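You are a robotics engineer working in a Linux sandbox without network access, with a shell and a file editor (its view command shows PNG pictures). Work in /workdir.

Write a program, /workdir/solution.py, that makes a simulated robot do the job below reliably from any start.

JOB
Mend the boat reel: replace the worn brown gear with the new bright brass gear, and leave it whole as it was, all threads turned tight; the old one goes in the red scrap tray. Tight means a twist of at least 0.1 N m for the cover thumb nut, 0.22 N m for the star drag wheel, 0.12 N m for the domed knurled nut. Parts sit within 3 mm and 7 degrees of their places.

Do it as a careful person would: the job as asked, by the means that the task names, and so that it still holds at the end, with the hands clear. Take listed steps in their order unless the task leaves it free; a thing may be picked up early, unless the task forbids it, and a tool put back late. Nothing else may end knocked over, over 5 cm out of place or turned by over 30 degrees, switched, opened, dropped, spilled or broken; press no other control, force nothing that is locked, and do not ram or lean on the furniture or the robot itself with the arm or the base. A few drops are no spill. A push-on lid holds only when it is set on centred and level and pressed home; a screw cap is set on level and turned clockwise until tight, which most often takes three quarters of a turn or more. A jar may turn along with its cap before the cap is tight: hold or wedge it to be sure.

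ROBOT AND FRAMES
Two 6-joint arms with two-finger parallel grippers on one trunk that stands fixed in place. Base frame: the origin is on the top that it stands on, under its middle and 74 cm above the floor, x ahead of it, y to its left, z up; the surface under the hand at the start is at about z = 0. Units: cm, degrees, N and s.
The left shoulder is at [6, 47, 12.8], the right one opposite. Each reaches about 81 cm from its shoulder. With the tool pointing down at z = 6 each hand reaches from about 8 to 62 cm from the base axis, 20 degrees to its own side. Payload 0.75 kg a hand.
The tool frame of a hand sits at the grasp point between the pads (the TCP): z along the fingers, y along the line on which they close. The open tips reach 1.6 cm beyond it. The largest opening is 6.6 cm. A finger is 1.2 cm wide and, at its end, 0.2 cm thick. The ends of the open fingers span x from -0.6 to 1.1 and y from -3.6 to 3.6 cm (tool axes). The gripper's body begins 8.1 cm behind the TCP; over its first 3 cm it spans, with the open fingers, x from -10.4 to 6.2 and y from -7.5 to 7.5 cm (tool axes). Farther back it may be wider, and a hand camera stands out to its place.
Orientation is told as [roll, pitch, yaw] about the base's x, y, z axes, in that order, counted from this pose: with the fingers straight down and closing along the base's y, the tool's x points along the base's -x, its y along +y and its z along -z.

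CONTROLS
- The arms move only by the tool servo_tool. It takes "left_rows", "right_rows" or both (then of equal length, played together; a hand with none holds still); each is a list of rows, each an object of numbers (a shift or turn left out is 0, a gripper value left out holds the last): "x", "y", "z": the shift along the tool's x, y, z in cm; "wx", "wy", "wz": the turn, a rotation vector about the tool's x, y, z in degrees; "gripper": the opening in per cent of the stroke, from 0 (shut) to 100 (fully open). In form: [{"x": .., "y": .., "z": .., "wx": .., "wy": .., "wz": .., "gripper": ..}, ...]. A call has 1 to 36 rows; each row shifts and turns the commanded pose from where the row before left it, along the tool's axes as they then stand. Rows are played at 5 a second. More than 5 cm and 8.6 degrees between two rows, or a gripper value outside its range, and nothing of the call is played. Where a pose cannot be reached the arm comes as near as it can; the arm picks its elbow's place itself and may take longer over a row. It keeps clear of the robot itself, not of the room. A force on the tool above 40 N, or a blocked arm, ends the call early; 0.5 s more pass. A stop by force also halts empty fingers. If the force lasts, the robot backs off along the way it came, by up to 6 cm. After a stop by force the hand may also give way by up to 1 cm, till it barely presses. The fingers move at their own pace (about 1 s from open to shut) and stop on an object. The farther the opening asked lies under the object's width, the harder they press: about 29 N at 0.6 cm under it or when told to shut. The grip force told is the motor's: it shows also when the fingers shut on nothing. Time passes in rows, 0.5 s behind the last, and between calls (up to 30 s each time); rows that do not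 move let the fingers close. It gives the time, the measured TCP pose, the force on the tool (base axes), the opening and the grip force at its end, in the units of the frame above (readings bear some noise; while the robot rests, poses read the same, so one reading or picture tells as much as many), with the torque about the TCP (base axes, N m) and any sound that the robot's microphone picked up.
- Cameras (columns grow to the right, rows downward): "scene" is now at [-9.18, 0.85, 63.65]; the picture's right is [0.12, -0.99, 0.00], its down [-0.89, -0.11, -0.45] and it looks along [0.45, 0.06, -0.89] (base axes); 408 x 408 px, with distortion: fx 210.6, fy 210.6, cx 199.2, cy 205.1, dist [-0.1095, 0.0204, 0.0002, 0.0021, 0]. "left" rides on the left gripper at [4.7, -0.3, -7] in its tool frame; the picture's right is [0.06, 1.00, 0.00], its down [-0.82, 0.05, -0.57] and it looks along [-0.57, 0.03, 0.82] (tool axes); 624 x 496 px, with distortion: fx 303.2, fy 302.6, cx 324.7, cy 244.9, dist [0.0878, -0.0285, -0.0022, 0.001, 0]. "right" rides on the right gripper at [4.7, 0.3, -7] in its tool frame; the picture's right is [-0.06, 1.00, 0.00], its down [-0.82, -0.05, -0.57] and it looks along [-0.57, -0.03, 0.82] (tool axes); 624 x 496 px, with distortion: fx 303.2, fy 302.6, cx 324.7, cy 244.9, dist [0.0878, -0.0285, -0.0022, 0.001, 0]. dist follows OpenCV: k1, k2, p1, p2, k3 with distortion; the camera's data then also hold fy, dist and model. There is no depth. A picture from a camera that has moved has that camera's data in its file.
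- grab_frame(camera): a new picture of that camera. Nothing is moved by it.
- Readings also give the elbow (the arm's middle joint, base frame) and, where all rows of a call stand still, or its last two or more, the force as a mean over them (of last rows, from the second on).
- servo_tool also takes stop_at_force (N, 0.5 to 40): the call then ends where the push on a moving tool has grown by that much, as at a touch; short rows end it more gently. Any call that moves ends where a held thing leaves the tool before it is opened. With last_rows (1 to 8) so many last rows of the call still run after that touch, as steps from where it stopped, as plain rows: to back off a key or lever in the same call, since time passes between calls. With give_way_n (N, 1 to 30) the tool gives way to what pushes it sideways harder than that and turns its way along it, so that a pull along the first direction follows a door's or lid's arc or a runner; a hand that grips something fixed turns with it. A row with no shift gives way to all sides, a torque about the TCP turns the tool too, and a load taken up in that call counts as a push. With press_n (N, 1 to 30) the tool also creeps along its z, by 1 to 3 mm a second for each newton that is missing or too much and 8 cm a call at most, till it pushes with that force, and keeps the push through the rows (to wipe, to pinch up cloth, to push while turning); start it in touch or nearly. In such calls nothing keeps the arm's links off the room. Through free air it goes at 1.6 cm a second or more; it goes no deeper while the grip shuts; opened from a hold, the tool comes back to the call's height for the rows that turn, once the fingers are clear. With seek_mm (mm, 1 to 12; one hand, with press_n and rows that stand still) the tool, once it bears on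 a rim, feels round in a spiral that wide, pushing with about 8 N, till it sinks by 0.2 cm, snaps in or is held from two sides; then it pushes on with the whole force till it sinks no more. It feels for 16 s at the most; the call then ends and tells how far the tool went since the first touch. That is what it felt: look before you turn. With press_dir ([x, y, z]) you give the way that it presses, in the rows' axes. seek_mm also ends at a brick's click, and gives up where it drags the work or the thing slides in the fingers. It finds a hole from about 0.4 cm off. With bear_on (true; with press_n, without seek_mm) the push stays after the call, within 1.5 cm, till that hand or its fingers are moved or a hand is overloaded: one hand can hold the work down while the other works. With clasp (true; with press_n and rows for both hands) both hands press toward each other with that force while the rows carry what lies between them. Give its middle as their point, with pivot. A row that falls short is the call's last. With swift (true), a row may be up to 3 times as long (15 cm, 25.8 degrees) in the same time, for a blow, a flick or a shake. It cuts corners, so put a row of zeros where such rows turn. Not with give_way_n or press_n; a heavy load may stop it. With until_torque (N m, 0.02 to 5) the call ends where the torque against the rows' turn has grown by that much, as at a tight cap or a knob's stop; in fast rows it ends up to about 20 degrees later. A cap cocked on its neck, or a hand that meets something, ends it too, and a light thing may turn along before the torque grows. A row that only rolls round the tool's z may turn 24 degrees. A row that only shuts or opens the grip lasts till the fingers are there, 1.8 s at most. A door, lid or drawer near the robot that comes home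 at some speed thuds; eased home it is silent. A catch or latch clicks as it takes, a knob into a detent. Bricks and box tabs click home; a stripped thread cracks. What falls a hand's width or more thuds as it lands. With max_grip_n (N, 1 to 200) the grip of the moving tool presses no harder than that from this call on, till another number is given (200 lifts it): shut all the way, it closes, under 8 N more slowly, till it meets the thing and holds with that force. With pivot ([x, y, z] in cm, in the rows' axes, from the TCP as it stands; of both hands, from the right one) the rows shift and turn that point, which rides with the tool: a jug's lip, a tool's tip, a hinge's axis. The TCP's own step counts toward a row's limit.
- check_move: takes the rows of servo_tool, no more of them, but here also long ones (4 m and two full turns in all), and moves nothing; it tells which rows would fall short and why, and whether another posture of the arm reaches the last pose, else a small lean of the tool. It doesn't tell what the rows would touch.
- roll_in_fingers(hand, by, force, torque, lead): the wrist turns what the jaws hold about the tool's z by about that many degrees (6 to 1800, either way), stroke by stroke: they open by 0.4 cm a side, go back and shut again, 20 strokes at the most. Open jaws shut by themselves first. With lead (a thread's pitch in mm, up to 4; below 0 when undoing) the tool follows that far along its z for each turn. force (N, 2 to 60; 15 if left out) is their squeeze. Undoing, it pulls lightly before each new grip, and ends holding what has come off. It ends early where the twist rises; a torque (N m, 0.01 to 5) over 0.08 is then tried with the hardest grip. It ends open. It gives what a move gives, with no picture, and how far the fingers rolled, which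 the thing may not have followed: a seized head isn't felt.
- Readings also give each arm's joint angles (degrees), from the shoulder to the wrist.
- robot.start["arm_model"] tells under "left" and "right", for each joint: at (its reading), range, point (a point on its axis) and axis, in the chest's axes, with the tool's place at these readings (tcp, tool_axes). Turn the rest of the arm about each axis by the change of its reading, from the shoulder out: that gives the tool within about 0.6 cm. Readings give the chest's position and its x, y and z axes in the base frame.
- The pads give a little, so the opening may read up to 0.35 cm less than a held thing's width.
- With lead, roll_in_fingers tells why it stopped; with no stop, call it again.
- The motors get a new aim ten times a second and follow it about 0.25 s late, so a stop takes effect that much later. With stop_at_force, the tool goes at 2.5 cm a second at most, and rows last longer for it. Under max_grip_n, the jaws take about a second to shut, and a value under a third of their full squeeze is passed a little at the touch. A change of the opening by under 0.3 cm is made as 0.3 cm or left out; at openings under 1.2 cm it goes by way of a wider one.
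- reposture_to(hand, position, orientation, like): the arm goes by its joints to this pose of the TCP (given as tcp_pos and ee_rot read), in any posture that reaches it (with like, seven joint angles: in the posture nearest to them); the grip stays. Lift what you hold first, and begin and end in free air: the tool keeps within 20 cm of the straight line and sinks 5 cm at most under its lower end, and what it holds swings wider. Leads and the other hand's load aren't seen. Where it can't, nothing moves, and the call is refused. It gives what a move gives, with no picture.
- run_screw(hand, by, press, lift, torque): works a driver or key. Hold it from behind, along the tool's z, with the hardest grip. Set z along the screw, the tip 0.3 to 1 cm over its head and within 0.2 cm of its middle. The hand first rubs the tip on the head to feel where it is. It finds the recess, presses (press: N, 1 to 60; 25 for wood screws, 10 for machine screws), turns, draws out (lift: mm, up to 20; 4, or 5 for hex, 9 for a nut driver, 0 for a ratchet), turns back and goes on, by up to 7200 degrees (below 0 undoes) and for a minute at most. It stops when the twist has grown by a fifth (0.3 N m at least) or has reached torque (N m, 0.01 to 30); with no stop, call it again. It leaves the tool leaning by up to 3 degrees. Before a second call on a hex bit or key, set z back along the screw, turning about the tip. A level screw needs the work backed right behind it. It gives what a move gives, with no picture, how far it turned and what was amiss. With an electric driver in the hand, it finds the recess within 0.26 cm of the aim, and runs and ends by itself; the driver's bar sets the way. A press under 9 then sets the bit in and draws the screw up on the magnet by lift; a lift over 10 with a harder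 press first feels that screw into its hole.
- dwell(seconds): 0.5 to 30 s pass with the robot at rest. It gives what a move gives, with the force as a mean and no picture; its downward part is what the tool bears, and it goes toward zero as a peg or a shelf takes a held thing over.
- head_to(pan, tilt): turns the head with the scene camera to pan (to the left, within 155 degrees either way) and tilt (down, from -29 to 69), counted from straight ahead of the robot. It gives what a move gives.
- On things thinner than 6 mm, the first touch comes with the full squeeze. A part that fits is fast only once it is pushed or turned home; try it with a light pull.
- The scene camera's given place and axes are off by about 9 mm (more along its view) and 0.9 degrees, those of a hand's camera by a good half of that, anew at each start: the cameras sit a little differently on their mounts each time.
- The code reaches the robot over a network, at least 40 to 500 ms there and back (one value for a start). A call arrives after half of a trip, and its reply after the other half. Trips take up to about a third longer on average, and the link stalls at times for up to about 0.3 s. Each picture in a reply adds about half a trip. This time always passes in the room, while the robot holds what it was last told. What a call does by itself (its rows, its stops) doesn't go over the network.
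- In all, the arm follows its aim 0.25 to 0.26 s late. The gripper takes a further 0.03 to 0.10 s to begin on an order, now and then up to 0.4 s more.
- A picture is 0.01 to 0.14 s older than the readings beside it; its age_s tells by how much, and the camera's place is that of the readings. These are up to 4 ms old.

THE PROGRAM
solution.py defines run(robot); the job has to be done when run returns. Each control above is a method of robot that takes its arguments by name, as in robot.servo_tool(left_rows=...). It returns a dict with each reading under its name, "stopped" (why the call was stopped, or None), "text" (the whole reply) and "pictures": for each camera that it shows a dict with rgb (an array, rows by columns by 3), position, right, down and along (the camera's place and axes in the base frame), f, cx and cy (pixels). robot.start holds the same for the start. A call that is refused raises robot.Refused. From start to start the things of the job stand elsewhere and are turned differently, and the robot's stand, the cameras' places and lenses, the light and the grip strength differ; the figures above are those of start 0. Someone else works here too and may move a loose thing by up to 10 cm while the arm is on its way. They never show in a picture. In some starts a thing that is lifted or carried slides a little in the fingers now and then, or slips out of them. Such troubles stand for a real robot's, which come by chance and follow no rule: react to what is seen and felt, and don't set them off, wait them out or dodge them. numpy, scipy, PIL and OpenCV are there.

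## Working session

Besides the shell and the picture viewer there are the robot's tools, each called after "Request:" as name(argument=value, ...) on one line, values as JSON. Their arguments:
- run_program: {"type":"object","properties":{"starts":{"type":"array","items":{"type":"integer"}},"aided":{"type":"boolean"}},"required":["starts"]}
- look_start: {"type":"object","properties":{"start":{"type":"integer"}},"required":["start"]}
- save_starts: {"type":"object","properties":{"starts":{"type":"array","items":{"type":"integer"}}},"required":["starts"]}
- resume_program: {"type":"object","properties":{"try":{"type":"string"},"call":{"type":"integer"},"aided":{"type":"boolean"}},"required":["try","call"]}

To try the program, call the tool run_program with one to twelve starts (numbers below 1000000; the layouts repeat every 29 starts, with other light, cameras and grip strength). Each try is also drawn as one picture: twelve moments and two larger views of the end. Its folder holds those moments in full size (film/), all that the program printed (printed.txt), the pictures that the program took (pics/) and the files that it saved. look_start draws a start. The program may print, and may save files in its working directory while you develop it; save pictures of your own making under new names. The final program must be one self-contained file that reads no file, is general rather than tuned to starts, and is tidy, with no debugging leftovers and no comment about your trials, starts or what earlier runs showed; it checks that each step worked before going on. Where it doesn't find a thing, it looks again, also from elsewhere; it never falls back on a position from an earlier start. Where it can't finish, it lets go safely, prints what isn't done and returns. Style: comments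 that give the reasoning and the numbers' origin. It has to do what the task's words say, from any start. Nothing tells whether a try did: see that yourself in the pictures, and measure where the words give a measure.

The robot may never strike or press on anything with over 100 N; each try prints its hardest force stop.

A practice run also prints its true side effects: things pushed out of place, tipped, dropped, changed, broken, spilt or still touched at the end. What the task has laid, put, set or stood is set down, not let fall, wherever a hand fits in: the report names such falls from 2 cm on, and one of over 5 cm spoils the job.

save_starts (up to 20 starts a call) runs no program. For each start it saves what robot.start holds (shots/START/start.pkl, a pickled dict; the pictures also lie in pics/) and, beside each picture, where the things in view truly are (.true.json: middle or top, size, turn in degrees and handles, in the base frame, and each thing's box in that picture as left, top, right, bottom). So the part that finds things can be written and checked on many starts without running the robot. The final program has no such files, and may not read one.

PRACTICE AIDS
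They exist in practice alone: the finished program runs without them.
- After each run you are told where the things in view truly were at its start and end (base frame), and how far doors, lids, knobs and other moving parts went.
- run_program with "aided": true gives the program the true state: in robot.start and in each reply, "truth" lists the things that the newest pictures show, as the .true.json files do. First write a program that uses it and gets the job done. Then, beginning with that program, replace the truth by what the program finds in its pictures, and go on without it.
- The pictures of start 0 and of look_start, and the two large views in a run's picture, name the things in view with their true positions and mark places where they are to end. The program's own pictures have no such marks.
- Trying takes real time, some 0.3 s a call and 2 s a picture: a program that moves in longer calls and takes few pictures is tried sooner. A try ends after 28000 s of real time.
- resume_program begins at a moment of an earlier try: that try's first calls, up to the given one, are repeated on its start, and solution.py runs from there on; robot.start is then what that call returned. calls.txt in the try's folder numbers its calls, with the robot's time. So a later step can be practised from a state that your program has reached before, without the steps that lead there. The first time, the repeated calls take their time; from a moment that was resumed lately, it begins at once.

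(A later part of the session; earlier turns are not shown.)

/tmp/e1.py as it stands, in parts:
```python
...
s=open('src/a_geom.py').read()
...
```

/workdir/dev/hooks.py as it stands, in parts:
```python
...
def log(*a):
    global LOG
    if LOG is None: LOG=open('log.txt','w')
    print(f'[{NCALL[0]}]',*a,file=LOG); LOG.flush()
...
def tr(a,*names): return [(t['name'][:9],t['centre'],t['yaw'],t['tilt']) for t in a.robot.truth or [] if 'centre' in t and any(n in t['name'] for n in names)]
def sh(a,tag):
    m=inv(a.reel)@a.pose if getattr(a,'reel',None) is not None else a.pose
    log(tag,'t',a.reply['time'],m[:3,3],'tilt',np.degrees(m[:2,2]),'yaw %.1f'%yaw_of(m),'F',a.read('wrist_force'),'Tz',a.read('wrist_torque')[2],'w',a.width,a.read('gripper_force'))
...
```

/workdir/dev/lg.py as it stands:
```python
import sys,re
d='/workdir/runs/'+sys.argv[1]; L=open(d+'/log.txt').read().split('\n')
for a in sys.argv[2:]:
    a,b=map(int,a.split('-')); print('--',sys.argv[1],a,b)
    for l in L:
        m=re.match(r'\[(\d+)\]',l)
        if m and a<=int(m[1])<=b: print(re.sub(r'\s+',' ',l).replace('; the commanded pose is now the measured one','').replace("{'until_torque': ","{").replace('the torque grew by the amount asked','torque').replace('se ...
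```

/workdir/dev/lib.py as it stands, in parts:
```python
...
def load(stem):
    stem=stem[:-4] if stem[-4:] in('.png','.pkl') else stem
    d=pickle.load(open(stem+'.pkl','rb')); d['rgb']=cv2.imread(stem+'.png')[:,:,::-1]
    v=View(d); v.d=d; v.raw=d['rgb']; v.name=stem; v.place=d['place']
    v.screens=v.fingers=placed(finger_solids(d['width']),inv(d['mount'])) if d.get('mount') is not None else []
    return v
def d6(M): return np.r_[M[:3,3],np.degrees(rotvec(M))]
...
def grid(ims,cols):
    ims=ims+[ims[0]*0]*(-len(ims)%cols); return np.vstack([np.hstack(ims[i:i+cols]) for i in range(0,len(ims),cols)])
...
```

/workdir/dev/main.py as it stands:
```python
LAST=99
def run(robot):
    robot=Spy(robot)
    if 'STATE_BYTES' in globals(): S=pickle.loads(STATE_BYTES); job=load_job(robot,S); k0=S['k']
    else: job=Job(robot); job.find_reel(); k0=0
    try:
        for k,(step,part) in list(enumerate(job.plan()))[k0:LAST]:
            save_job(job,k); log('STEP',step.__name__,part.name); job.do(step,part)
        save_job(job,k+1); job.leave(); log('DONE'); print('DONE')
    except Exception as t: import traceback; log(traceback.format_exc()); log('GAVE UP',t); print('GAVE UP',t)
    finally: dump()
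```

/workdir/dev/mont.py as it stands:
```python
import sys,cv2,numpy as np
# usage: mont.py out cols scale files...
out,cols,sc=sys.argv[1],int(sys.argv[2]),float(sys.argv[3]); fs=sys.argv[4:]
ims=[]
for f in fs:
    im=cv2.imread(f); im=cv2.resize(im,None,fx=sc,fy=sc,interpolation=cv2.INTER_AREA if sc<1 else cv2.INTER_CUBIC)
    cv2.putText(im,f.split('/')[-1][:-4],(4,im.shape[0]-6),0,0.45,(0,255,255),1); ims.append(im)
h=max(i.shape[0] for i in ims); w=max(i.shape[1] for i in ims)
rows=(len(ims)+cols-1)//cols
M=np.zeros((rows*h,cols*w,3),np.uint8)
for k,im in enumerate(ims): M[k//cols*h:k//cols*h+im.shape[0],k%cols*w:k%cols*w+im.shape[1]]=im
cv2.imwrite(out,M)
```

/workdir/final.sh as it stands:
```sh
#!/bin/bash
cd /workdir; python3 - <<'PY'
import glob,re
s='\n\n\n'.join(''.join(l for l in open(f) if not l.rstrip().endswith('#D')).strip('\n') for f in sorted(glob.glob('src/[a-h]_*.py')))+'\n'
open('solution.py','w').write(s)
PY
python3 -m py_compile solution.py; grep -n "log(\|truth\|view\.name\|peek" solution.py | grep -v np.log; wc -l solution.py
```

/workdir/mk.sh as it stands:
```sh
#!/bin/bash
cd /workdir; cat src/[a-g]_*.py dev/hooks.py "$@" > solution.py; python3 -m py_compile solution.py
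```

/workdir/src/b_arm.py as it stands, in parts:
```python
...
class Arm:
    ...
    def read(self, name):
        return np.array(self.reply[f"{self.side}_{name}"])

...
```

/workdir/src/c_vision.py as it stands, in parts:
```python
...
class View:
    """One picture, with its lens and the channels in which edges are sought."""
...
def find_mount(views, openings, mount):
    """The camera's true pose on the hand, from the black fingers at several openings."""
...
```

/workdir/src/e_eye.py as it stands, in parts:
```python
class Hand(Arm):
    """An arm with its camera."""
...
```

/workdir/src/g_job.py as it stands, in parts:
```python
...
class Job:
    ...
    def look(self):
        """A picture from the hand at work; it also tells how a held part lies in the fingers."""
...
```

Request:
run_program(starts=[2001,2002,2003,2004,2005,2006,2007,2008,2009,2010])

```text
start 2001: the program ran to its end; ended at 1672 s after 1245 calls; force stops 0; side effects: none; picture: runs/052_start2001/film.png
truly, at the start (base frame, cm): bright brass gear middle [15.8, -12.1, 1.6], turned -44.0 degrees; gear case cover middle [22.0, 1.0, 9.9], turned -90.0 degrees; twin knob handle middle [22.0, -0.3, 15.6], turned -90.0 degrees; cover thumb nut middle [24.1, 3.8, 11.3], turned -90.0 degrees; cover thumb nut middle [19.9, 3.8, 11.3], turned -90.0 degrees; star drag wheel middle [22.0, -0.5, 13.2], turned -90.0 degrees; domed knurled nut middle [22.0, -0.3, 15.3], turned -90.0 degrees; red scrap tray top [21.3, 18.0, 0.4], turned -90.0 degrees; leaflet middle [46.6, 9.9, 13.3], turned -79.0 degrees; red scrap tray middle [21.3, 18.0, 1.1], turned -90.0 degrees; yellow parts board middle [12.9, -20.7, 0.9], turned -94.0 degrees; surf reel spool middle [30.8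, 38.8, 3.0], turned -90.0 degrees; clutch hood middle [20.3, 38.5, 1.7], turned -90.0 degrees
truly, at the end (base frame, cm): gear case cover middle [22.0, 1.0, 9.9], turned -90.0 degrees; white spacer sleeve middle [22.0, -0.3, 11.5], turned 154.0 degrees; twin knob handle middle [22.0, -0.3, 15.6], turned -91.0 degrees; cover thumb nut middle [24.1, 3.8, 11.3], turned 7.0 degrees; cover thumb nut middle [19.9, 3.8, 11.3], turned 23.0 degrees; star drag wheel middle [22.1, -0.1, 13.2], turned 63.0 degrees; domed knurled nut middle [22.0, -0.3, 15.3], turned -139.0 degrees; worn brown gear middle [21.7, 18.6, 1.2], turned -80.0 degrees; red scrap tray top [21.3, 18.0, 0.4], turned -90.0 degrees; surf reel spool middle [30.8, 38.8, 3.0], turned -90.0 degrees; clutch hood middle [20.3, 38.5, 1.7], turned -90.0 degrees; surf reel rotor middle [30.6, 50.5, 3.7], turned -90.0 degrees; white parts board middle [27.2, 45.0, 0.8], turned -90.0 degrees; roller clutch middle [19.8, 46.2, 1.6], turned -90.0 degrees; red scrap tray middle [21.3, 18.0, 1.1], turned -90.0 degrees; yellow parts board middle [12.9, -20.7, 0.9], turned -94.0 degrees

start 2002: the program ran to its end; ended at 1682 s after 1188 calls; force stops 0; side effects: none; picture: runs/052_start2002/film.png
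truly, at the start (base frame, cm): bright brass gear middle [14.5, -5.7, 0.8], turned -176.0 degrees; gear case cover middle [27.0, -4.0, 9.9], turned -90.0 degrees; white spacer sleeve middle [27.0, -5.3, 11.5], turned -90.0 degrees; twin knob handle middle [27.0, -5.3, 15.6], turned -90.0 degrees; cover thumb nut middle [29.1, -1.2, 11.3], turned -90.0 degrees; cover thumb nut middle [24.9, -1.2, 11.3], turned -90.0 degrees; star drag wheel middle [27.0, -5.5, 13.2], turned -90.0 degrees; domed knurled nut middle [27.0, -5.3, 15.3], turned -90.0 degrees; red scrap tray top [26.3, 13.0, 0.4], turned -90.0 degrees; red scrap tray middle [26.3, 13.0, 1.1], turned -90.0 degrees; yellow parts board middle [31.2, -26.0, 0.9], turned -90.0 degrees; surf reel spool middle [35.8, 33.8, 3.0], turned -90.0 degrees; clutch hood middle [25.3, 33.5, 1.7], turned -90.0 degrees; leaflet middle [60.2, 1.9, 13.3], turned -88.0 degrees; roller clutch middle [24.8, 41.2, 1.6], turned -90.0 degrees; white parts board middle [32.2, 40.0, 0.8], turned -90.0 degrees
truly, at the end (base frame, cm): gear case cover middle [27.0, -4.1, 9.9], turned -90.0 degrees; twin knob handle middle [27.0, -5.3, 15.6], turned -91.0 degrees; cover thumb nut middle [29.1, -1.2, 11.3], turned -15.0 degrees; cover thumb nut middle [24.9, -1.2, 11.3], turned 53.0 degrees; star drag wheel middle [27.2, -5.3, 13.2], turned -9.0 degrees; domed knurled nut middle [27.0, -5.3, 15.3], turned 29.0 degrees; worn brown gear middle [26.3, 12.8, 1.2], turned -144.0 degrees; red scrap tray top [26.3, 13.0, 0.4], turned -90.0 degrees; surf reel spool middle [35.8, 33.8, 3.0], turned -90.0 degrees; surf reel rotor middle [35.6, 45.5, 3.7], turned -90.0 degrees; roller clutch middle [24.8, 41.2, 1.6], turned -90.0 degrees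; clutch hood middle [25.3, 33.5, 1.7], turned -90.0 degrees; pinion bearing middle [24.8, 47.8, 1.6], turned -90.0 degrees; white parts board middle [32.2, 40.0, 0.8], turned -90.0 degrees; yellow parts board middle [31.2, -26.0, 0.9], turned -90.0 degrees; red scrap tray middle [26.3, 13.0, 1.1], turned -90.0 degrees

start 2003: the program ran to its end; ended at 1855 s after 1169 calls; force stops 0; side effects: none; picture: runs/052_start2003/film.png
truly, at the start (base frame, cm): bright brass gear middle [13.5, -12.2, 0.8], turned -55.0 degrees; gear case cover middle [27.0, -4.0, 9.9], turned -90.0 degrees; white spacer sleeve middle [27.0, -5.3, 11.5], turned -90.0 degrees; twin knob handle middle [27.0, -5.3, 15.6], turned -90.0 degrees; cover thumb nut middle [29.1, -1.2, 11.3], turned -90.0 degrees; cover thumb nut middle [24.9, -1.2, 11.3], turned -90.0 degrees; star drag wheel middle [27.0, -5.5, 13.2], turned -90.0 degrees; domed knurled nut middle [27.0, -5.3, 15.3], turned -90.0 degrees; red scrap tray top [26.3, 13.0, 0.4], turned -90.0 degrees; red scrap tray middle [26.3, 13.0, 1.1], turned -90.0 degrees; yellow parts board middle [31.2, -26.0, 0.9], turned -90.0 degrees; leaflet middle [53.1, -4.4, 13.3], turned -91.0 degrees; surf reel spool middle [35.8, 33.8, 3.0], turned -90.0 degrees; clutch hood middle [25.3, 33.5, 1.7], turned -90.0 degrees; roller clutch middle [24.8, 41.2, 1.6], turned -90.0 degrees; white parts board middle [32.2, 40.0, 0.8], turned -90.0 degrees
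truly, at the end (base frame, cm): gear case cover middle [27.0, -4.1, 9.9], turned -90.0 degrees; twin knob handle middle [27.0, -5.3, 15.6], turned -91.0 degrees; cover thumb nut middle [24.9, -1.2, 11.3], turned 68.0 degrees; star drag wheel middle [27.1, -5.1, 13.2], turned 61.0 degrees; domed knurled nut middle [27.0, -5.3, 15.3], turned 83.0 degrees; worn brown gear middle [25.9, 13.2, 1.2], turned -146.0 degrees; red scrap tray top [26.3, 13.0, 0.4], turned -90.0 degrees; roller clutch middle [24.8, 41.2, 1.6], turned -90.0 degrees; surf reel rotor middle [35.6, 45.5, 3.7], turned -90.0 degrees; pinion bearing middle [24.8, 47.8, 1.6], turned -90.0 degrees; clutch hood middle [25.3, 33.5, 1.7], turned -90.0 degrees; surf reel spool middle [35.8, 33.8, 3.0], turned -90.0 degrees; white parts board middle [32.2, 40.0, 0.8], turned -90.0 degrees; yellow parts board middle [31.2, -26.0, 0.9], turned -90.0 degrees; red scrap tray middle [26.3, 13.0, 1.1], turned -90.0 degrees

start 2004: the program ran to its end; ended at 1123 s after 999 calls; force stops 12, the hardest at 66 N; side effects: none; picture: runs/052_start2004/film.png
truly, at the start (base frame, cm): bright brass gear middle [20.4, -16.9, 1.6], turned -31.0 degrees; gear case cover middle [22.0, 1.0, 9.9], turned -90.0 degrees; twin knob handle middle [22.0, -0.3, 15.6], turned -90.0 degrees; cover thumb nut middle [24.1, 3.8, 11.3], turned -90.0 degrees; cover thumb nut middle [19.9, 3.8, 11.3], turned -90.0 degrees; star drag wheel middle [22.0, -0.5, 13.2], turned -90.0 degrees; domed knurled nut middle [22.0, -0.3, 15.3], turned -90.0 degrees; red scrap tray top [21.3, 18.0, 0.4], turned -90.0 degrees; red scrap tray middle [21.3, 18.0, 1.1], turned -90.0 degrees; yellow parts board middle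 [22.9, -22.3, 0.9], turned -91.0 degrees; surf reel spool middle [30.8, 38.8, 3.0], turned -90.0 degrees; leaflet middle [53.4, 1.3, 13.3], turned -92.0 degrees; clutch hood middle [20.3, 38.5, 1.7], turned -90.0 degrees; white parts board middle [27.2, 45.0, 0.8], turned -90.0 degrees; roller clutch middle [19.8, 46.2, 1.6], turned -90.0 degrees; surf reel rotor middle [30.6, 50.5, 3.7], turned -90.0 degrees
truly, at the end (base frame, cm): bright brass gear middle [20.4, -16.9, 1.6], turned -31.0 degrees; gear case cover middle [22.0, 1.0, 9.9], turned -90.0 degrees; white spacer sleeve middle [22.0, -0.3, 11.5], turned -90.0 degrees; twin knob handle middle [22.0, -0.3, 15.6], turned -129.0 degrees; cover thumb nut middle [24.1, 3.8, 11.3], turned -90.0 degrees; cover thumb nut middle [19.9, 3.8, 11.3], turned -90.0 degrees; star drag wheel middle [22.0, -0.5, 13.2], turned -90.0 degrees; domed knurled nut middle [22.0, -0.3, 15.3], turned -106.0 degrees; red scrap tray top [21.3, 18.0, 0.4], turned -90.0 degrees; surf reel spool middle [30.8, 38.8, 3.0], turned -90.0 degrees; surf reel rotor middle [30.6, 50.5, 3.7], turned -90.0 degrees; clutch hood middle [20.3, 38.5, 1.7], turned -90.0 degrees; white parts board middle [27.2, 45.0, 0.8], turned -90.0 degrees; roller clutch middle [19.8, 46.2, 1.6], turned -90.0 degrees; pinion bearing middle [19.8, 52.8, 1.6], turned -90.0 degrees; yellow parts board middle [22.9, -22.3, 0.9], turned -91.0 degrees
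Stopped, because the fingers did not get hold of the domed nut.
Not done: remove the domed nut, remove the handle, remove the star drag wheel, remove the spacer sleeve, remove the far thumb nut, remove the near thumb nut, remove the cover, scrap the worn gear, mount the new gear, mount the cover, mount the near thumb nut, mount the far thumb nut, mount the spacer sleeve, mount the star drag wheel, mount the handle, mount the domed nut, inspect the worn gear

start 2005: the program ran to its end; ended at 2268 s after 1383 calls; force stops 0; side effects: none; picture: runs/052_start2005/film.png
truly, at the start (base frame, cm): bright brass gear middle [24.8, -22.5, 1.5], turned 122.0 degrees; gear case cover middle [27.0, -4.0, 9.9], turned -90.0 degrees; white spacer sleeve middle [27.0, -5.3, 11.5], turned -90.0 degrees; twin knob handle middle [27.0, -5.3, 15.6], turned -90.0 degrees; cover thumb nut middle [29.1, -1.2, 11.3], turned -90.0 degrees; cover thumb nut middle [24.9, -1.2, 11.3], turned -90.0 degrees; star drag wheel middle [27.0, -5.5, 13.2], turned -90.0 degrees; domed knurled nut middle [27.0, -5.3, 15.3], turned -90.0 degrees; red scrap tray top [26.3, 13.0, 0.4], turned -90.0 degrees; red scrap tray middle [26.3, 13.0, 1.1], turned -90.0 degrees; yellow parts board middle [32.4, -31.2, 0.9], turned -116.0 degrees; surf reel spool middle [35.8, 33.8, 3.0], turned -90.0 degrees; clutch hood middle [25.3, 33.5, 1.7], turned -90.0 degrees; leaflet middle [62.8, -1.8, 13.3], turned -92.0 degrees; roller clutch middle [24.8, 41.2, 1.6], turned -90.0 degrees; white parts board middle [32.2, 40.0, 0.8], turned -90.0 degrees
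truly, at the end (base frame, cm): gear case cover middle [27.0, -4.0, 9.9], turned -89.0 degrees; twin knob handle middle [27.0, -5.3, 15.6], turned -91.0 degrees; cover thumb nut middle [24.9, -1.2, 11.3], turned 84.0 degrees; star drag wheel middle [26.8, -5.1, 13.2], turned 133.0 degrees; domed knurled nut middle [27.0, -5.3, 15.3], turned 45.0 degrees; worn brown gear middle [26.3, 12.8, 1.2], turned -27.0 degrees; red scrap tray top [26.3, 13.0, 0.4], turned -90.0 degrees; surf reel spool middle [35.8, 33.8, 3.0], turned -90.0 degrees; surf reel rotor middle [35.6, 45.5, 3.7], turned -90.0 degrees; roller clutch middle [24.8, 41.2, 1.6], turned -90.0 degrees; clutch hood middle [25.3, 33.5, 1.7], turned -90.0 degrees; pinion bearing middle [24.8, 47.8, 1.6], turned -90.0 degrees; white parts board middle [32.2, 40.0, 0.8], turned -90.0 degrees; yellow parts board middle [32.4, -31.2, 0.9], turned -116.0 degrees; red scrap tray middle [26.3, 13.0, 1.1], turned -90.0 degrees; leaflet middle [60.7, 59.0, 13.3], turned -90.0 degrees

start 2006: the program ran to its end; ended at 1807 s after 1189 calls; force stops 0; side effects: none; picture: runs/052_start2006/film.png
truly, at the start (base frame, cm): bright brass gear middle [16.5, 11.0, 0.8], turned 171.0 degrees; gear case cover middle [27.0, 1.0, 9.9], turned -90.0 degrees; twin knob handle middle [27.0, -0.3, 15.6], turned -90.0 degrees; cover thumb nut middle [29.1, 3.8, 11.3], turned -90.0 degrees; cover thumb nut middle [24.9, 3.8, 11.3], turned -90.0 degrees; star drag wheel middle [27.0, -0.5, 13.2], turned -90.0 degrees; domed knurled nut middle [27.0, -0.3, 15.3], turned -90.0 degrees; red scrap tray top [26.3, 18.0, 0.4], turned -90.0 degrees; red scrap tray middle [26.3, 18.0, 1.1], turned -90.0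 degrees; surf reel spool middle [35.8, 38.8, 3.0], turned -90.0 degrees; clutch hood middle [25.3, 38.5, 1.7], turned -90.0 degrees; roller clutch middle [24.8, 46.2, 1.6], turned -90.0 degrees; white parts board middle [32.2, 45.0, 0.8], turned -90.0 degrees; yellow parts board middle [31.2, -21.0, 0.9], turned -90.0 degrees; surf reel rotor middle [35.6, 50.5, 3.7], turned -90.0 degrees; pinion bearing middle [24.8, 52.8, 1.6], turned -90.0 degrees
truly, at the end (base frame, cm): gear case cover middle [27.1, 1.0, 9.9], turned -90.0 degrees; twin knob handle middle [27.0, -0.3, 15.6], turned -91.0 degrees; cover thumb nut middle [29.1, 3.8, 11.3], turned 55.0 degrees; cover thumb nut middle [24.9, 3.8, 11.3], turned 55.0 degrees; star drag wheel middle [27.1, -0.1, 13.2], turned 63.0 degrees; domed knurled nut middle [27.0, -0.3, 15.3], turned 60.0 degrees; worn brown gear middle [25.9, 17.4, 1.2], turned -111.0 degrees; red scrap tray top [26.3, 18.0, 0.4], turned -90.0 degrees; surf reel spool middle [35.8, 38.8, 3.0], turned -90.0 degrees; clutch hood middle [25.3, 38.5, 1.7], turned -90.0 degrees; roller clutch middle [24.8, 46.2, 1.6], turned -90.0 degrees; surf reel rotor middle [35.6, 50.5, 3.7], turned -90.0 degrees; white parts board middle [32.2, 45.0, 0.8], turned -90.0 degrees; pinion bearing middle [24.8, 52.8, 1.6], turned -90.0 degrees; yellow parts board middle [31.2, -21.0, 0.9], turned -90.0 degrees; red scrap tray middle [26.3, 18.0, 1.1], turned -90.0 degrees

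start 2007: the program ran to its end; ended at 1582 s after 1165 calls; force stops 0; side effects: none; picture: runs/052_start2007/film.png
truly, at the start (base frame, cm): bright brass gear middle [23.6, -15.7, 1.6], turned -163.0 degrees; gear case cover middle [22.0, 1.0, 9.9], turned -90.0 degrees; twin knob handle middle [22.0, -0.3, 15.6], turned -90.0 degrees; cover thumb nut middle [24.1, 3.8, 11.3], turned -90.0 degrees; cover thumb nut middle [19.9, 3.8, 11.3], turned -90.0 degrees; star drag wheel middle [22.0, -0.5, 13.2], turned -90.0 degrees; domed knurled nut middle [22.0, -0.3, 15.3], turned -90.0 degrees; red scrap tray top [21.3, 18.0, 0.4], turned -90.0 degrees; yellow parts board middle [27.2, -22.4, 0.9], turned -109.0 degrees; red scrap tray middle [21.3, 18.0, 1.1], turned -90.0 degrees; surf reel spool middle [30.8, 38.8, 3.0], turned -90.0 degrees; leaflet middle [54.6, 3.8, 13.3], turned -86.0 degrees; clutch hood middle [20.3, 38.5, 1.7], turned -90.0 degrees; white parts board middle [27.2, 45.0, 0.8], turned -90.0 degrees
truly, at the end (base frame, cm): gear case cover middle [22.0, 0.9, 9.9], turned -90.0 degrees; twin knob handle middle [22.0, -0.4, 15.6], turned -90.0 degrees; cover thumb nut middle [24.1, 3.8, 11.3], turned 136.0 degrees; cover thumb nut middle [19.9, 3.8, 11.3], turned 166.0 degrees; star drag wheel middle [22.1, -0.1, 13.2], turned 62.0 degrees; domed knurled nut middle [22.0, -0.3, 15.3], turned 102.0 degrees; worn brown gear middle [20.6, 17.3, 1.2], turned -7.0 degrees; red scrap tray top [21.3, 18.0, 0.4], turned -90.0 degrees; surf reel spool middle [30.8, 38.8, 3.0], turned -90.0 degrees; surf reel rotor middle [30.6, 50.5, 3.7], turned -90.0 degrees; clutch hood middle [20.3, 38.5, 1.7], turned -90.0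 degrees; white parts board middle [27.2, 45.0, 0.8], turned -90.0 degrees; roller clutch middle [19.8, 46.2, 1.6], turned -90.0 degrees; pinion bearing middle [19.8, 52.8, 1.6], turned -90.0 degrees; yellow parts board middle [27.2, -22.4, 0.9], turned -109.0 degrees; red scrap tray middle [21.3, 18.0, 1.1], turned -90.0 degrees

start 2008: the program ran to its end; ended at 1597 s after 1148 calls; force stops 0; side effects: none; picture: runs/052_start2008/film.png
truly, at the start (base frame, cm): bright brass gear middle [13.7, -17.4, 1.2], turned -92.0 degrees; gear case cover middle [22.0, 1.0, 9.9], turned -90.0 degrees; twin knob handle middle [22.0, -0.3, 15.6], turned -90.0 degrees; cover thumb nut middle [24.1, 3.8, 11.3], turned -90.0 degrees; cover thumb nut middle [19.9, 3.8, 11.3], turned -90.0 degrees; star drag wheel middle [22.0, -0.5, 13.2], turned -90.0 degrees; domed knurled nut middle [22.0, -0.3, 15.3], turned -90.0 degrees; red scrap tray top [21.3, 18.0, 0.4], turned -90.0 degrees; red scrap tray middle [21.3, 18.0, 1.1], turned -90.0 degrees; leaflet middle [49.7, -3.6, 13.3], turned -96.0 degrees; yellow parts board middle [25.1, -19.9, 0.9], turned -94.0 degrees; surf reel spool middle [30.8, 38.8, 3.0], turned -90.0 degrees; clutch hood middle [20.3, 38.5, 1.7], turned -90.0 degrees
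truly, at the end (base frame, cm): gear case cover middle [22.0, 0.9, 9.9], turned -90.0 degrees; twin knob handle middle [22.0, -0.3, 15.6], turned -91.0 degrees; cover thumb nut middle [24.1, 3.8, 11.3], turned 127.0 degrees; cover thumb nut middle [19.9, 3.8, 11.3], turned 78.0 degrees; star drag wheel middle [22.1, -0.1, 13.2], turned 63.0 degrees; domed knurled nut middle [22.0, -0.3, 15.3], turned 82.0 degrees; worn brown gear middle [20.8, 17.4, 1.2], turned -67.0 degrees; red scrap tray top [21.3, 18.0, 0.4], turned -90.0 degrees; surf reel spool middle [30.8, 38.8, 3.0], turned -90.0 degrees; clutch hood middle [20.3, 38.5, 1.7], turned -90.0 degrees; surf reel rotor middle [30.6, 50.5, 3.7], turned -90.0 degrees; white parts board middle [27.2, 45.0, 0.8], turned -90.0 degrees; roller clutch middle [19.8, 46.2, 1.6], turned -90.0 degrees; pinion bearing middle [19.8, 52.8, 1.6], turned -90.0 degrees; yellow parts board middle [25.1, -19.9, 0.9], turned -94.0 degrees; red scrap tray middle [21.3, 18.0, 1.1], turned -90.0 degrees

start 2009: the program ran to its end; ended at 1732 s after 1194 calls; force stops 0; side effects: none; picture: runs/052_start2009/film.png
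truly, at the start (base frame, cm): bright brass gear middle [29.8, -16.0, 1.6], turned -53.0 degrees; gear case cover middle [22.0, 1.0, 9.9], turned -90.0 degrees; twin knob handle middle [22.0, -0.3, 15.6], turned -90.0 degrees; cover thumb nut middle [24.1, 3.8, 11.3], turned -90.0 degrees; cover thumb nut middle [19.9, 3.8, 11.3], turned -90.0 degrees; star drag wheel middle [22.0, -0.5, 13.2], turned -90.0 degrees; domed knurled nut middle [22.0, -0.3, 15.3], turned -90.0 degrees; red scrap tray top [21.3, 18.0, 0.4], turned -90.0 degrees; red scrap tray middle [21.3, 18.0, 1.1], turned -90.0 degrees; leaflet middle [52.9, -6.9, 13.3], turned -100.0 degrees; yellow parts board middle [23.1, -26.0, 0.9], turned -110.0 degrees; surf reel spool middle [30.8, 38.8, 3.0], turned -90.0 degrees; clutch hood middle [20.3, 38.5, 1.7], turned -90.0 degrees
truly, at the end (base frame, cm): gear case cover middle [22.0, 0.9, 9.9], turned -90.0 degrees; white spacer sleeve middle [22.0, -0.4, 11.5], turned -101.0 degrees; twin knob handle middle [22.0, -0.3, 15.6], turned -91.0 degrees; cover thumb nut middle [24.1, 3.8, 11.3], turned 140.0 degrees; cover thumb nut middle [19.9, 3.8, 11.3], turned 135.0 degrees; star drag wheel middle [22.1, -0.1, 13.2], turned 62.0 degrees; domed knurled nut middle [22.0, -0.3, 15.3], turned 69.0 degrees; worn brown gear middle [21.0, 17.5, 1.2], turned -82.0 degrees; red scrap tray top [21.3, 18.0, 0.4], turned -90.0 degrees; surf reel spool middle [30.8, 38.8, 3.0], turned -90.0 degrees; clutch hood middle [20.3, 38.5, 1.7], turned -90.0 degrees; surf reel rotor middle [30.6, 50.5, 3.7], turned -90.0 degrees; white parts board middle [27.2, 45.0, 0.8], turned -90.0 degrees; roller clutch middle [19.8, 46.2, 1.6], turned -90.0 degrees; pinion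 bearing middle [19.8, 52.8, 1.6], turned -90.0 degrees; yellow parts board middle [23.1, -26.0, 0.9], turned -110.0 degrees

start 2010: the program ran to its end; ended at 1533 s after 1118 calls; force stops 0; side effects: none; picture: runs/052_start2010/film.png
truly, at the start (base frame, cm): bright brass gear middle [15.8, -15.5, 1.6], turned 122.0 degrees; gear case cover middle [27.0, 6.0, 9.9], turned -90.0 degrees; twin knob handle middle [27.0, 4.7, 15.6], turned -90.0 degrees; cover thumb nut middle [29.1, 8.8, 11.3], turned -90.0 degrees; cover thumb nut middle [24.9, 8.8, 11.3], turned -90.0 degrees; star drag wheel middle [27.0, 4.5, 13.2], turned -90.0 degrees; domed knurled nut middle [27.0, 4.7, 15.3], turned -90.0 degrees; red scrap tray top [26.3, 23.0, 0.4], turned -90.0 degrees; red scrap tray middle [26.3, 23.0, 1.1], turned -90.0 degrees; surf reel spool middle [35.8, 43.8, 3.0], turned -90.0 degrees; clutch hood middle [25.3, 43.5, 1.7], turned -90.0 degrees; yellow parts board middle [20.4, -20.1, 0.9], turned -64.0 degrees; roller clutch middle [24.8, 51.2, 1.6], turned -90.0 degrees; white parts board middle [32.2, 50.0, 0.8], turned -90.0 degrees
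truly, at the end (base frame, cm): gear case cover middle [27.0, 6.0, 9.9], turned -90.0 degrees; twin knob handle middle [27.0, 4.7, 15.6], turned -91.0 degrees; cover thumb nut middle [29.1, 8.8, 11.3], turned -41.0 degrees; cover thumb nut middle [24.9, 8.8, 11.3], turned 57.0 degrees; star drag wheel middle [26.9, 4.9, 13.2], turned 131.0 degrees; domed knurled nut middle [27.0, 4.7, 15.3], turned -13.0 degrees; worn brown gear middle [26.4, 23.2, 1.2], turned -107.0 degrees; red scrap tray top [26.3, 23.0, 0.4], turned -90.0 degrees; surf reel spool middle [35.8, 43.8, 3.0], turned -90.0 degrees; clutch hood middle [25.3, 43.5, 1.7], turned -90.0 degrees; roller clutch middle [24.8, 51.2, 1.6], turned -90.0 degrees; white parts board middle [32.2, 50.0, 0.8], turned -90.0 degrees; surf reel rotor middle [35.6, 55.5, 3.7], turned -90.0 degrees; pinion bearing middle [24.8, 57.8, 1.6], turned -90.0 degrees; red scrap tray middle [26.3, 23.0, 1.1], turned -90.0 degrees; yellow parts board middle [20.4, -20.1, 0.9], turned -64.0 degrees
```

```bash
cd /workdir; cp solution.py backup/final_052.py; cp -r src backup/src_052; ls runs/052_start2004/pics/*.png | head -30 | xargs -n1 basename | tr '\n' ' '; python3 dev/mont.py m.png 5 0.62 $(ls runs/052_start2004/pics/*.png | sed -n 4,18p)
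```

```text
000_left.png 000_right.png 000_scene.png 005_scene.png 009_left.png 011_left.png 013_left.png 015_left.png 018_left.png 020_left.png 023_left.png 025_left.png 027_left.png 031_left.png 075_left.png 127_left.png 155_left.png 331_left.png 438_left.png 626_left.png 684_left.png 878_left.png 976_left.png 
```

View /workdir/m.png

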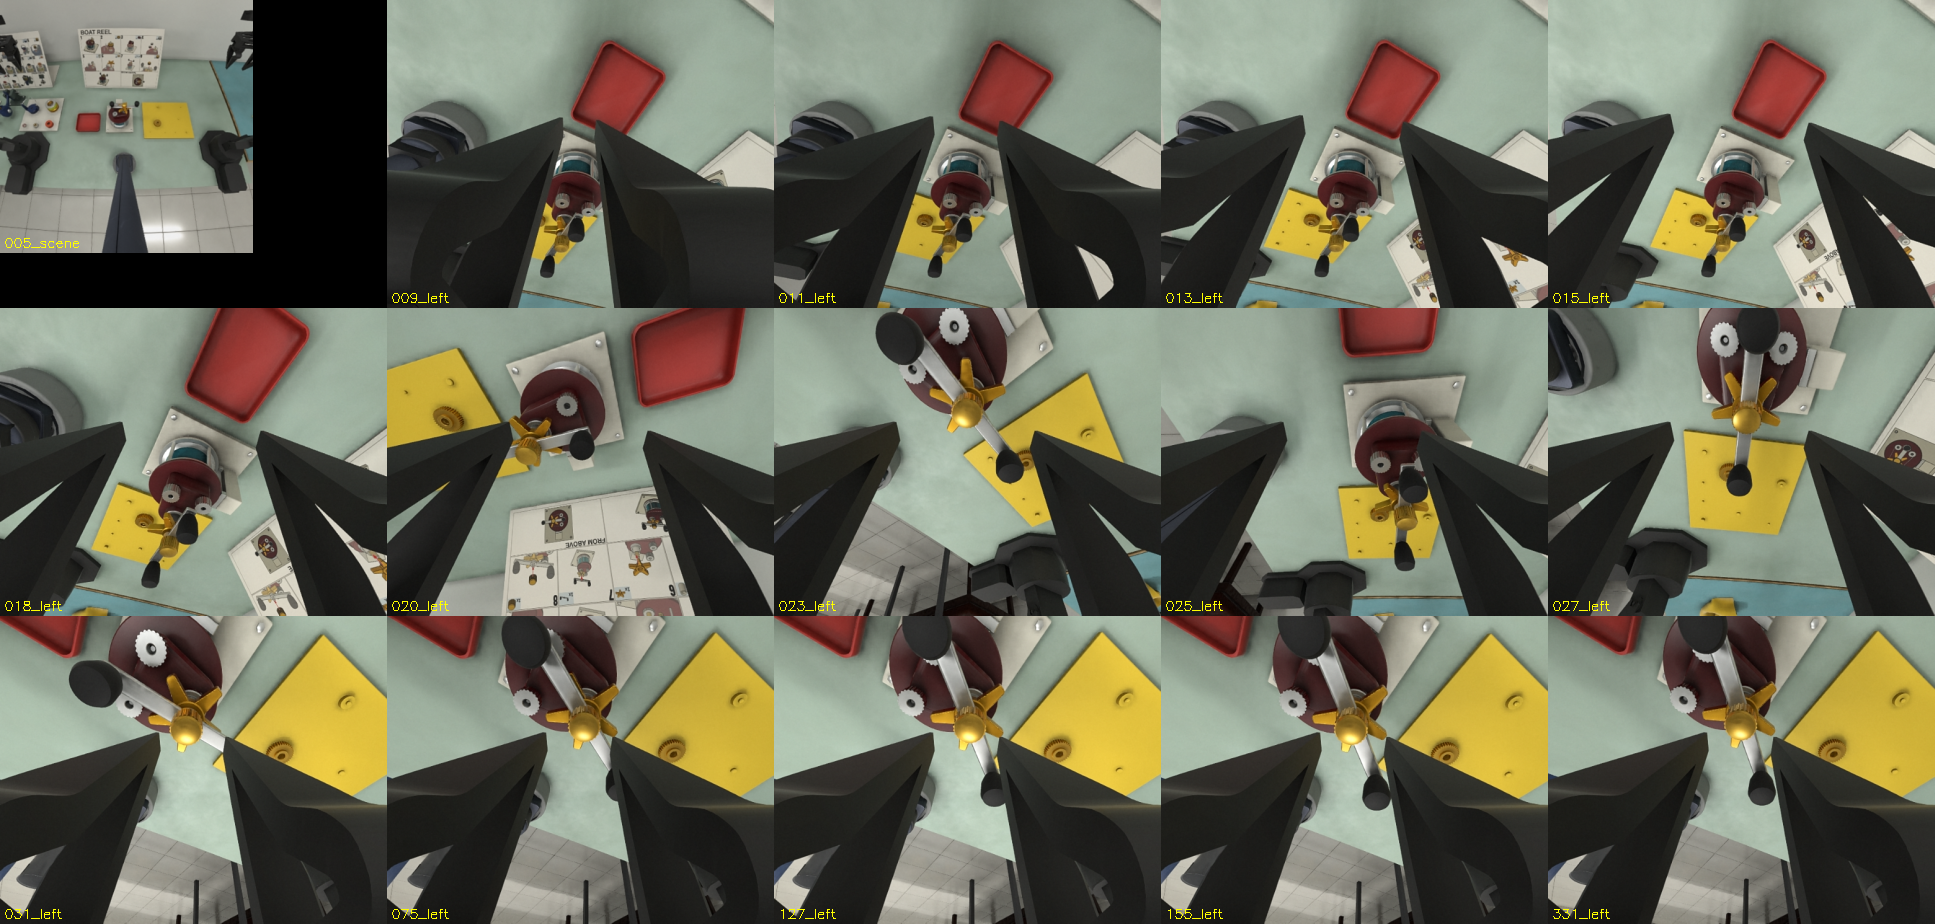

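```bash
cd /workdir && cat > /tmp/last.py <<'E'
LAST=1
_do=Job.do
Job.do=lambda s,a,b:_do(s,a,b,2)
_co=Hand.close_on
def co(s,part):
    sh(s,'before close'); log(s.look().name, tr(s,'domed'))
    try: _co(s,part)
    finally: sh(s,'after close'); log(s.look().name)
Hand.close_on=co
E
./mk.sh dev/main.py /tmp/last.py
```

```text
(no output)
```

Request:
run_program(starts=[2004], aided=true)

```text
start 2004: the program ran to its end; ended at 148 s after 112 calls; force stops 0; side effects: none; picture: runs/053_start2004/film.png
truly, at the start (base frame, cm): bright brass gear middle [20.4, -16.9, 1.6], turned -31.0 degrees; gear case cover middle [22.0, 1.0, 9.9], turned -90.0 degrees; twin knob handle middle [22.0, -0.3, 15.6], turned -90.0 degrees; cover thumb nut middle [24.1, 3.8, 11.3], turned -90.0 degrees; cover thumb nut middle [19.9, 3.8, 11.3], turned -90.0 degrees; star drag wheel middle [22.0, -0.5, 13.2], turned -90.0 degrees; domed knurled nut middle [22.0, -0.3, 15.3], turned -90.0 degrees; red scrap tray top [21.3, 18.0, 0.4], turned -90.0 degrees; red scrap tray middle [21.3, 18.0, 1.1], turned -90.0 degrees; yellow parts board middle [22.9, -22.3, 0.9], turned -91.0 degrees; surf reel spool middle [30.8, 38.8, 3.0], turned -90.0 degrees; leaflet middle [53.4, 1.3, 13.3], turned -92.0 degrees; clutch hood middle [20.3, 38.5, 1.7], turned -90.0 degrees; white parts board middle [27.2, 45.0, 0.8], turned -90.0 degrees; roller clutch middle [19.8, 46.2, 1.6], turned -90.0 degrees; surf reel rotor middle [30.6, 50.5, 3.7], turned -90.0 degrees
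truly, at the end (base frame, cm): bright brass gear middle [20.4, -16.9, 1.6], turned -31.0 degrees; gear case cover middle [22.0, 1.0, 9.9], turned -90.0 degrees; twin knob handle middle [22.0, -0.3, 15.6], turned -90.0 degrees; cover thumb nut middle [19.9, 3.8, 11.3], turned -90.0 degrees; star drag wheel middle [22.0, -0.5, 13.2], turned -90.0 degrees; domed knurled nut middle [11.9, 13.4, 0.8], turned -51.0 degrees; red scrap tray top [21.3, 18.0, 0.4], turned -90.0 degrees; surf reel spool middle [30.8, 38.8, 3.0], turned -90.0 degrees; clutch hood middle [20.3, 38.5, 1.7], turned -90.0 degrees; surf reel rotor middle [30.6, 50.5, 3.7], turned -90.0 degrees; white parts board middle [27.2, 45.0, 0.8], turned -90.0 degrees; roller clutch middle [19.8, 46.2, 1.6], turned -90.0 degrees; pinion bearing middle [19.8, 52.8, 1.6], turned -90.0 degrees; yellow parts board middle [22.9, -22.3, 0.9], turned -91.0 degrees; red scrap tray middle [21.3, 18.0, 1.1], turned -90.0 degrees; leaflet middle [55.7, 64.0, 13.3], turned -90.0 degrees
DONE
```

```bash
cd /workdir && ./final.sh; python3 dev/lg.py 053_start2004 0-200 | cut -c1-190 | head -70
```

```text
1818 solution.py
-- 053_start2004 0 200
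[13] cam left 0.9824561403508771 [ 4.93 0.19 -6.84 -28.34 -26.79 83.24]
[15] calib p0015 0.88 [-1.99 -0.35 -0. 0.56 -1.25 -3.02] [ 0. 0.07 0.04 1.35 -0.15 -0.01] [21.01 -0.91 -3.16]
[17] calib p0017 0.93 [ 0.41 0.15 -0.08 0.19 -0.15 0.13] [-0. -0.34 0.53 1.47 -0.33 2.46] [21.59 -0.57 -0.62]
[19] calib p0019 0.88 [ 0.03 0.09 0.05 -0.28 -0.01 -0.12] [-0. -0.24 0.41 1.44 -0.24 2.62] [21.64 -0.53 -0.52]
[21] calib p0021 0.89 [ 0.02 -0.03 0.03 -0.24 0.07 0.08] [ 0. -0.27 0.45 1.4 -0.2 2.65] [21.65 -0.5 -0.46]
[23] calib p0023 0.88 [ 0. 0.07 0.04 -0.02 -0.08 -0.04] [-0. -0.26 0.46 1.41 -0.21 2.72] [21.65 -0.48 -0.41]
[23] CHECKPOINT 0 t 30.1
[23] STEP remove domed nut
[26] reel p0026 0.85 [-0.01 0.05 0.04 -0.11 -0.04 -0.04]
[26] onpin p0026 domed nut 1.0 [ 0.01 0.01 0.09 -0.13 0.72 0.08] TRUE [22.0, -0.3, 15.3] y-90 t0
[38] before close t 43.8 [ 0.02 -0.07 16.41] tilt [-0.25 0.76] yaw -151.2 F [-1.8 3.7 -5.7] Tz -0.03 w 3.2 0.2
[39] p0039 [('domed knu', [22.0, -0.3, 15.3], -90.0, 0)]
[41] after close t 46.2 [ 0.02 -0.04 16.39] tilt [-0.33 0.94] yaw -151.2 F [ 4. -8.7 1. ] Tz -0.04 w 1.96 29.9
[42] p0042
[43] turn domed nut 30 30 {} Tz -0.01 w 1.96 [ 0. -0.03 1.9 ] 
[46] before close t 51.6 [-0.07 0.03 16.42] tilt [-0.58 1.1 ] yaw 129.0 F [ 2.5 -9.7 2.7] Tz 0.04 w 3.16 0.0
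[47] p0047 [('domed knu', [22.0, -0.3, 15.3], -60.0, 0)]
[49] after close t 54.0 [-0.09 0.04 16.42] tilt [-0.57 1.1 ] yaw 128.7 F [-1.8 6. -2.4] Tz 0.03 w 1.98 30.1
[50] p0050
[51] turn domed nut 322 352 {} Tz -0.02 w 1.98 [-0.02 0.04 1.97] 
[54] before close t 63.1 [ 0.02 -0.03 16.36] tilt [-0.42 0.72] yaw 129.0 F [ 6.5 -16.1 4.8] Tz 0.01 w 3.17 0.0
[55] p0055 [('domed knu', [22.0, -0.3, 15.4], -99.0, 0)]
[57] after close t 65.7 [-0.09 0.06 16.37] tilt [-0.6 0.96] yaw 128.9 F [-3.4 13.5 -4.5] Tz 0.03 w 1.98 30.3
[58] p0058
[59] turn domed nut 322 674 {} Tz -0.06 w 1.98 [-0.01 0.06 1.93] 
[61] before close t 74.1 [-0.02 0.06 16.51] tilt [-0.41 0.86] yaw 129.4 F [-1.1 5.7 -4.7] Tz 0.0 w 3.19 0.0
[62] p0062 [('domed knu', [22.0, -0.3, 15.5], -139.0, 0)]
[63] after close t 75.7 [-0.08 0.05 16.53] tilt [-0.54 0.88] yaw 128.8 F [-1. 1.3 0.5] Tz 0.05 w 1.99 29.6
[64] p0064
[65] turn domed nut 322 996 {} Tz -0.08 w 1.99 [-0.02 0.07 2.08] 
[67] before close t 84.1 [ 0.06 0.01 16.59] tilt [-0.17 0.54] yaw 129.5 F [ 2.3 -4.3 0. ] Tz 0.02 w 3.19 0.0
[68] p0068 [('domed knu', [22.0, -0.3, 15.5], -178.0, 0)]
[69] after close t 85.7 [-0.05 -0.02 16.57] tilt [-0.25 0.48] yaw 129.1 F [ 1.3 -4.4 -0.1] Tz -0.01 w 1.98 30.5
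[70] p0070
[71] turn domed nut 322 1317 {} Tz 0.02 w 1.98 [-0.03 -0.03 2.15] 
[73] before close t 94.1 [ 0. -0.03 16.66] tilt [-0.11 0.46] yaw 129.1 F [-0.2 1.9 -1.5] Tz 0.02 w 3.17 0.0
[74] p0074 [('domed knu', [22.0, -0.3, 15.6], 144.0, 0)]
[75] after close t 95.7 [-0.02 -0.04 16.66] tilt [-0.1 0.45] yaw 128.7 F [0.6 1.4 0.5] Tz -0.03 w 1.96 30.1
[76] p0076
[77] turn domed nut 322 1639 {} Tz -0.01 w 1.95 [-0.03 -0.05 2.25] 
[79] before close t 104.1 [-0.07 0.01 16.73] tilt [-0.25 0.48] yaw 129.1 F [ 0.9 -0.3 -0.5] Tz -0.03 w 3.15 0.1
[80] p0080 [('domed knu', [22.0, -0.3, 15.7], 106.0, 0)]
[81] after close t 105.8 [-0.06 0.01 16.73] tilt [-0.24 0.47] yaw 128.7 F [ 1.5 -6.4 1.1] Tz 0.0 w 1.96 29.7
[82] p0082
[83] turn domed nut 322 1961 {} Tz -0.05 w 1.96 [-0.02 0.03 2.34] 
[86] before close t 115.1 [-0.05 0.04 16.83] tilt [-0.16 0.53] yaw 128.8 F [-4.3 11.5 -7.7] Tz 0.02 w 3.16 0.1
[87] p0087 [('domed knu', [22.0, -0.3, 15.8], 68.0, 0)]
[89] after close t 117.5 [-0.1 0.04 16.85] tilt [-0.3 0.55] yaw 128.7 F [-4.6 12. -2.3] Tz -0.06 w 1.96 29.4
[90] p0090
[91] turn domed nut 322 2283 {} Tz 0.0 w 1.96 [-0.02 0.04 2.38] 
[94] lift domed nut True 1.96 [-3.1 12.1 -7.1]
[95] lift domed nut True 1.96 [-4.9 13.7 -8.1]
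[95] spot domed nut [11.5 13.5 0. ] 1.3
[96] easiest 0.8 1 90
[98] inhand p0098 domed nut 0.96 [-0.05 0.06 0.01 -0.04 -0.07 -0. ]
[110] laid domed nut [11.53 13.3 0.04 -0.59 0.19 41.49]
[111] onbench p0111 domed nut 0.58 [11.49 13.31 0.79] lean 0 TRUE [11.9, 13.4, 0.8] y-51 t0
[111] CHECKPOINT 1 t 141.2
[112] DONE
```

```bash
cd /workdir && cat runs/052_start2004/pics/009_left.json | tr -d ' \n'; echo; head -16 runs/052_start2004/calls.txt | tr '\n' ';'; echo; head -16 runs/053_start2004/calls.txt | tr '\n' ';'; echo; cat > /tmp/t6.py <<'E'
exec(open('/workdir/dev/lib.py').read())
import json
def pic(n):
    d=json.load(open(f'runs/052_start2004/pics/{n}_left.json')); d['rgb']=cv2.imread(f'runs/052_start2004/pics/{n}_left.png')[:,:,::-1]; v=View(d); v.raw=d['rgb']; return v
A=[pic(n) for n in ('009','011','013','015')]; B=[load('runs/053_start2004/p%04d'%n) for n in (7,9,11,13)]
W=[v.d['width'] for v in B]; m0=B[0].d['mount']; print(W,d6(m0))
for V in (A,B):
    m,q=find_mount(V,W,m0); print(d6(m),q)
cv2.imwrite('m.png',grid([np.dstack([a.raw[...,1],b.raw[...,1],a.raw[...,1]]) for a,b in zip(A+[pic('031')],B+[load('runs/053_start2004/p0026')])],3))
E
python3 /tmp/t6.py
```

```text
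{"position":[13.84,24.46,30.47],"right":[0.9184,0.3952,0.0194],"down":[0.3165,-0.7633,0.5633],"along":[0.2375,-0.5112,-0.826],"f":303.2,"cx":324.7,"cy":244.9,"fy":302.6,"dist":[0.0878,-0.0285,-0.0022,0.001,0],"model":"radial","age_s":0.091}
1 3.2 s servo_tool;2 7.0 s servo_tool;3 8.3 s head_to;4 8.4 s grab_frame;5 13.6 s servo_tool;6 15.0 s servo_tool;7 15.1 s grab_frame;8 16.1 s servo_tool;9 16.2 s grab_frame;10 17.3 s servo_tool;11 17.4 s grab_frame;12 18.5 s servo_tool;13 18.6 s grab_frame;14 20.4 s servo_tool;15 20.5 s grab_frame;16 22.8 s servo_tool;
1 3.2 s servo_tool;2 7.0 s servo_tool;3 8.3 s head_to;4 8.4 s grab_frame;5 13.7 s servo_tool;6 15.2 s servo_tool;7 15.3 s grab_frame;8 16.4 s servo_tool;9 16.5 s grab_frame;10 17.6 s servo_tool;11 17.7 s grab_frame;12 18.8 s servo_tool;13 18.9 s grab_frame;14 20.7 s servo_tool;15 20.8 s grab_frame;16 23.1 s servo_tool;
[1.61, 3.21, 4.81, 6.6] [  4.72  -0.25  -7.   -28.15 -26.36  83.62]
[  4.93   0.19  -6.85 -28.33 -26.79  83.24] 0.9934065934065934
[  4.93   0.19  -6.84 -28.34 -26.79  83.24] 0.9824561403508771
```

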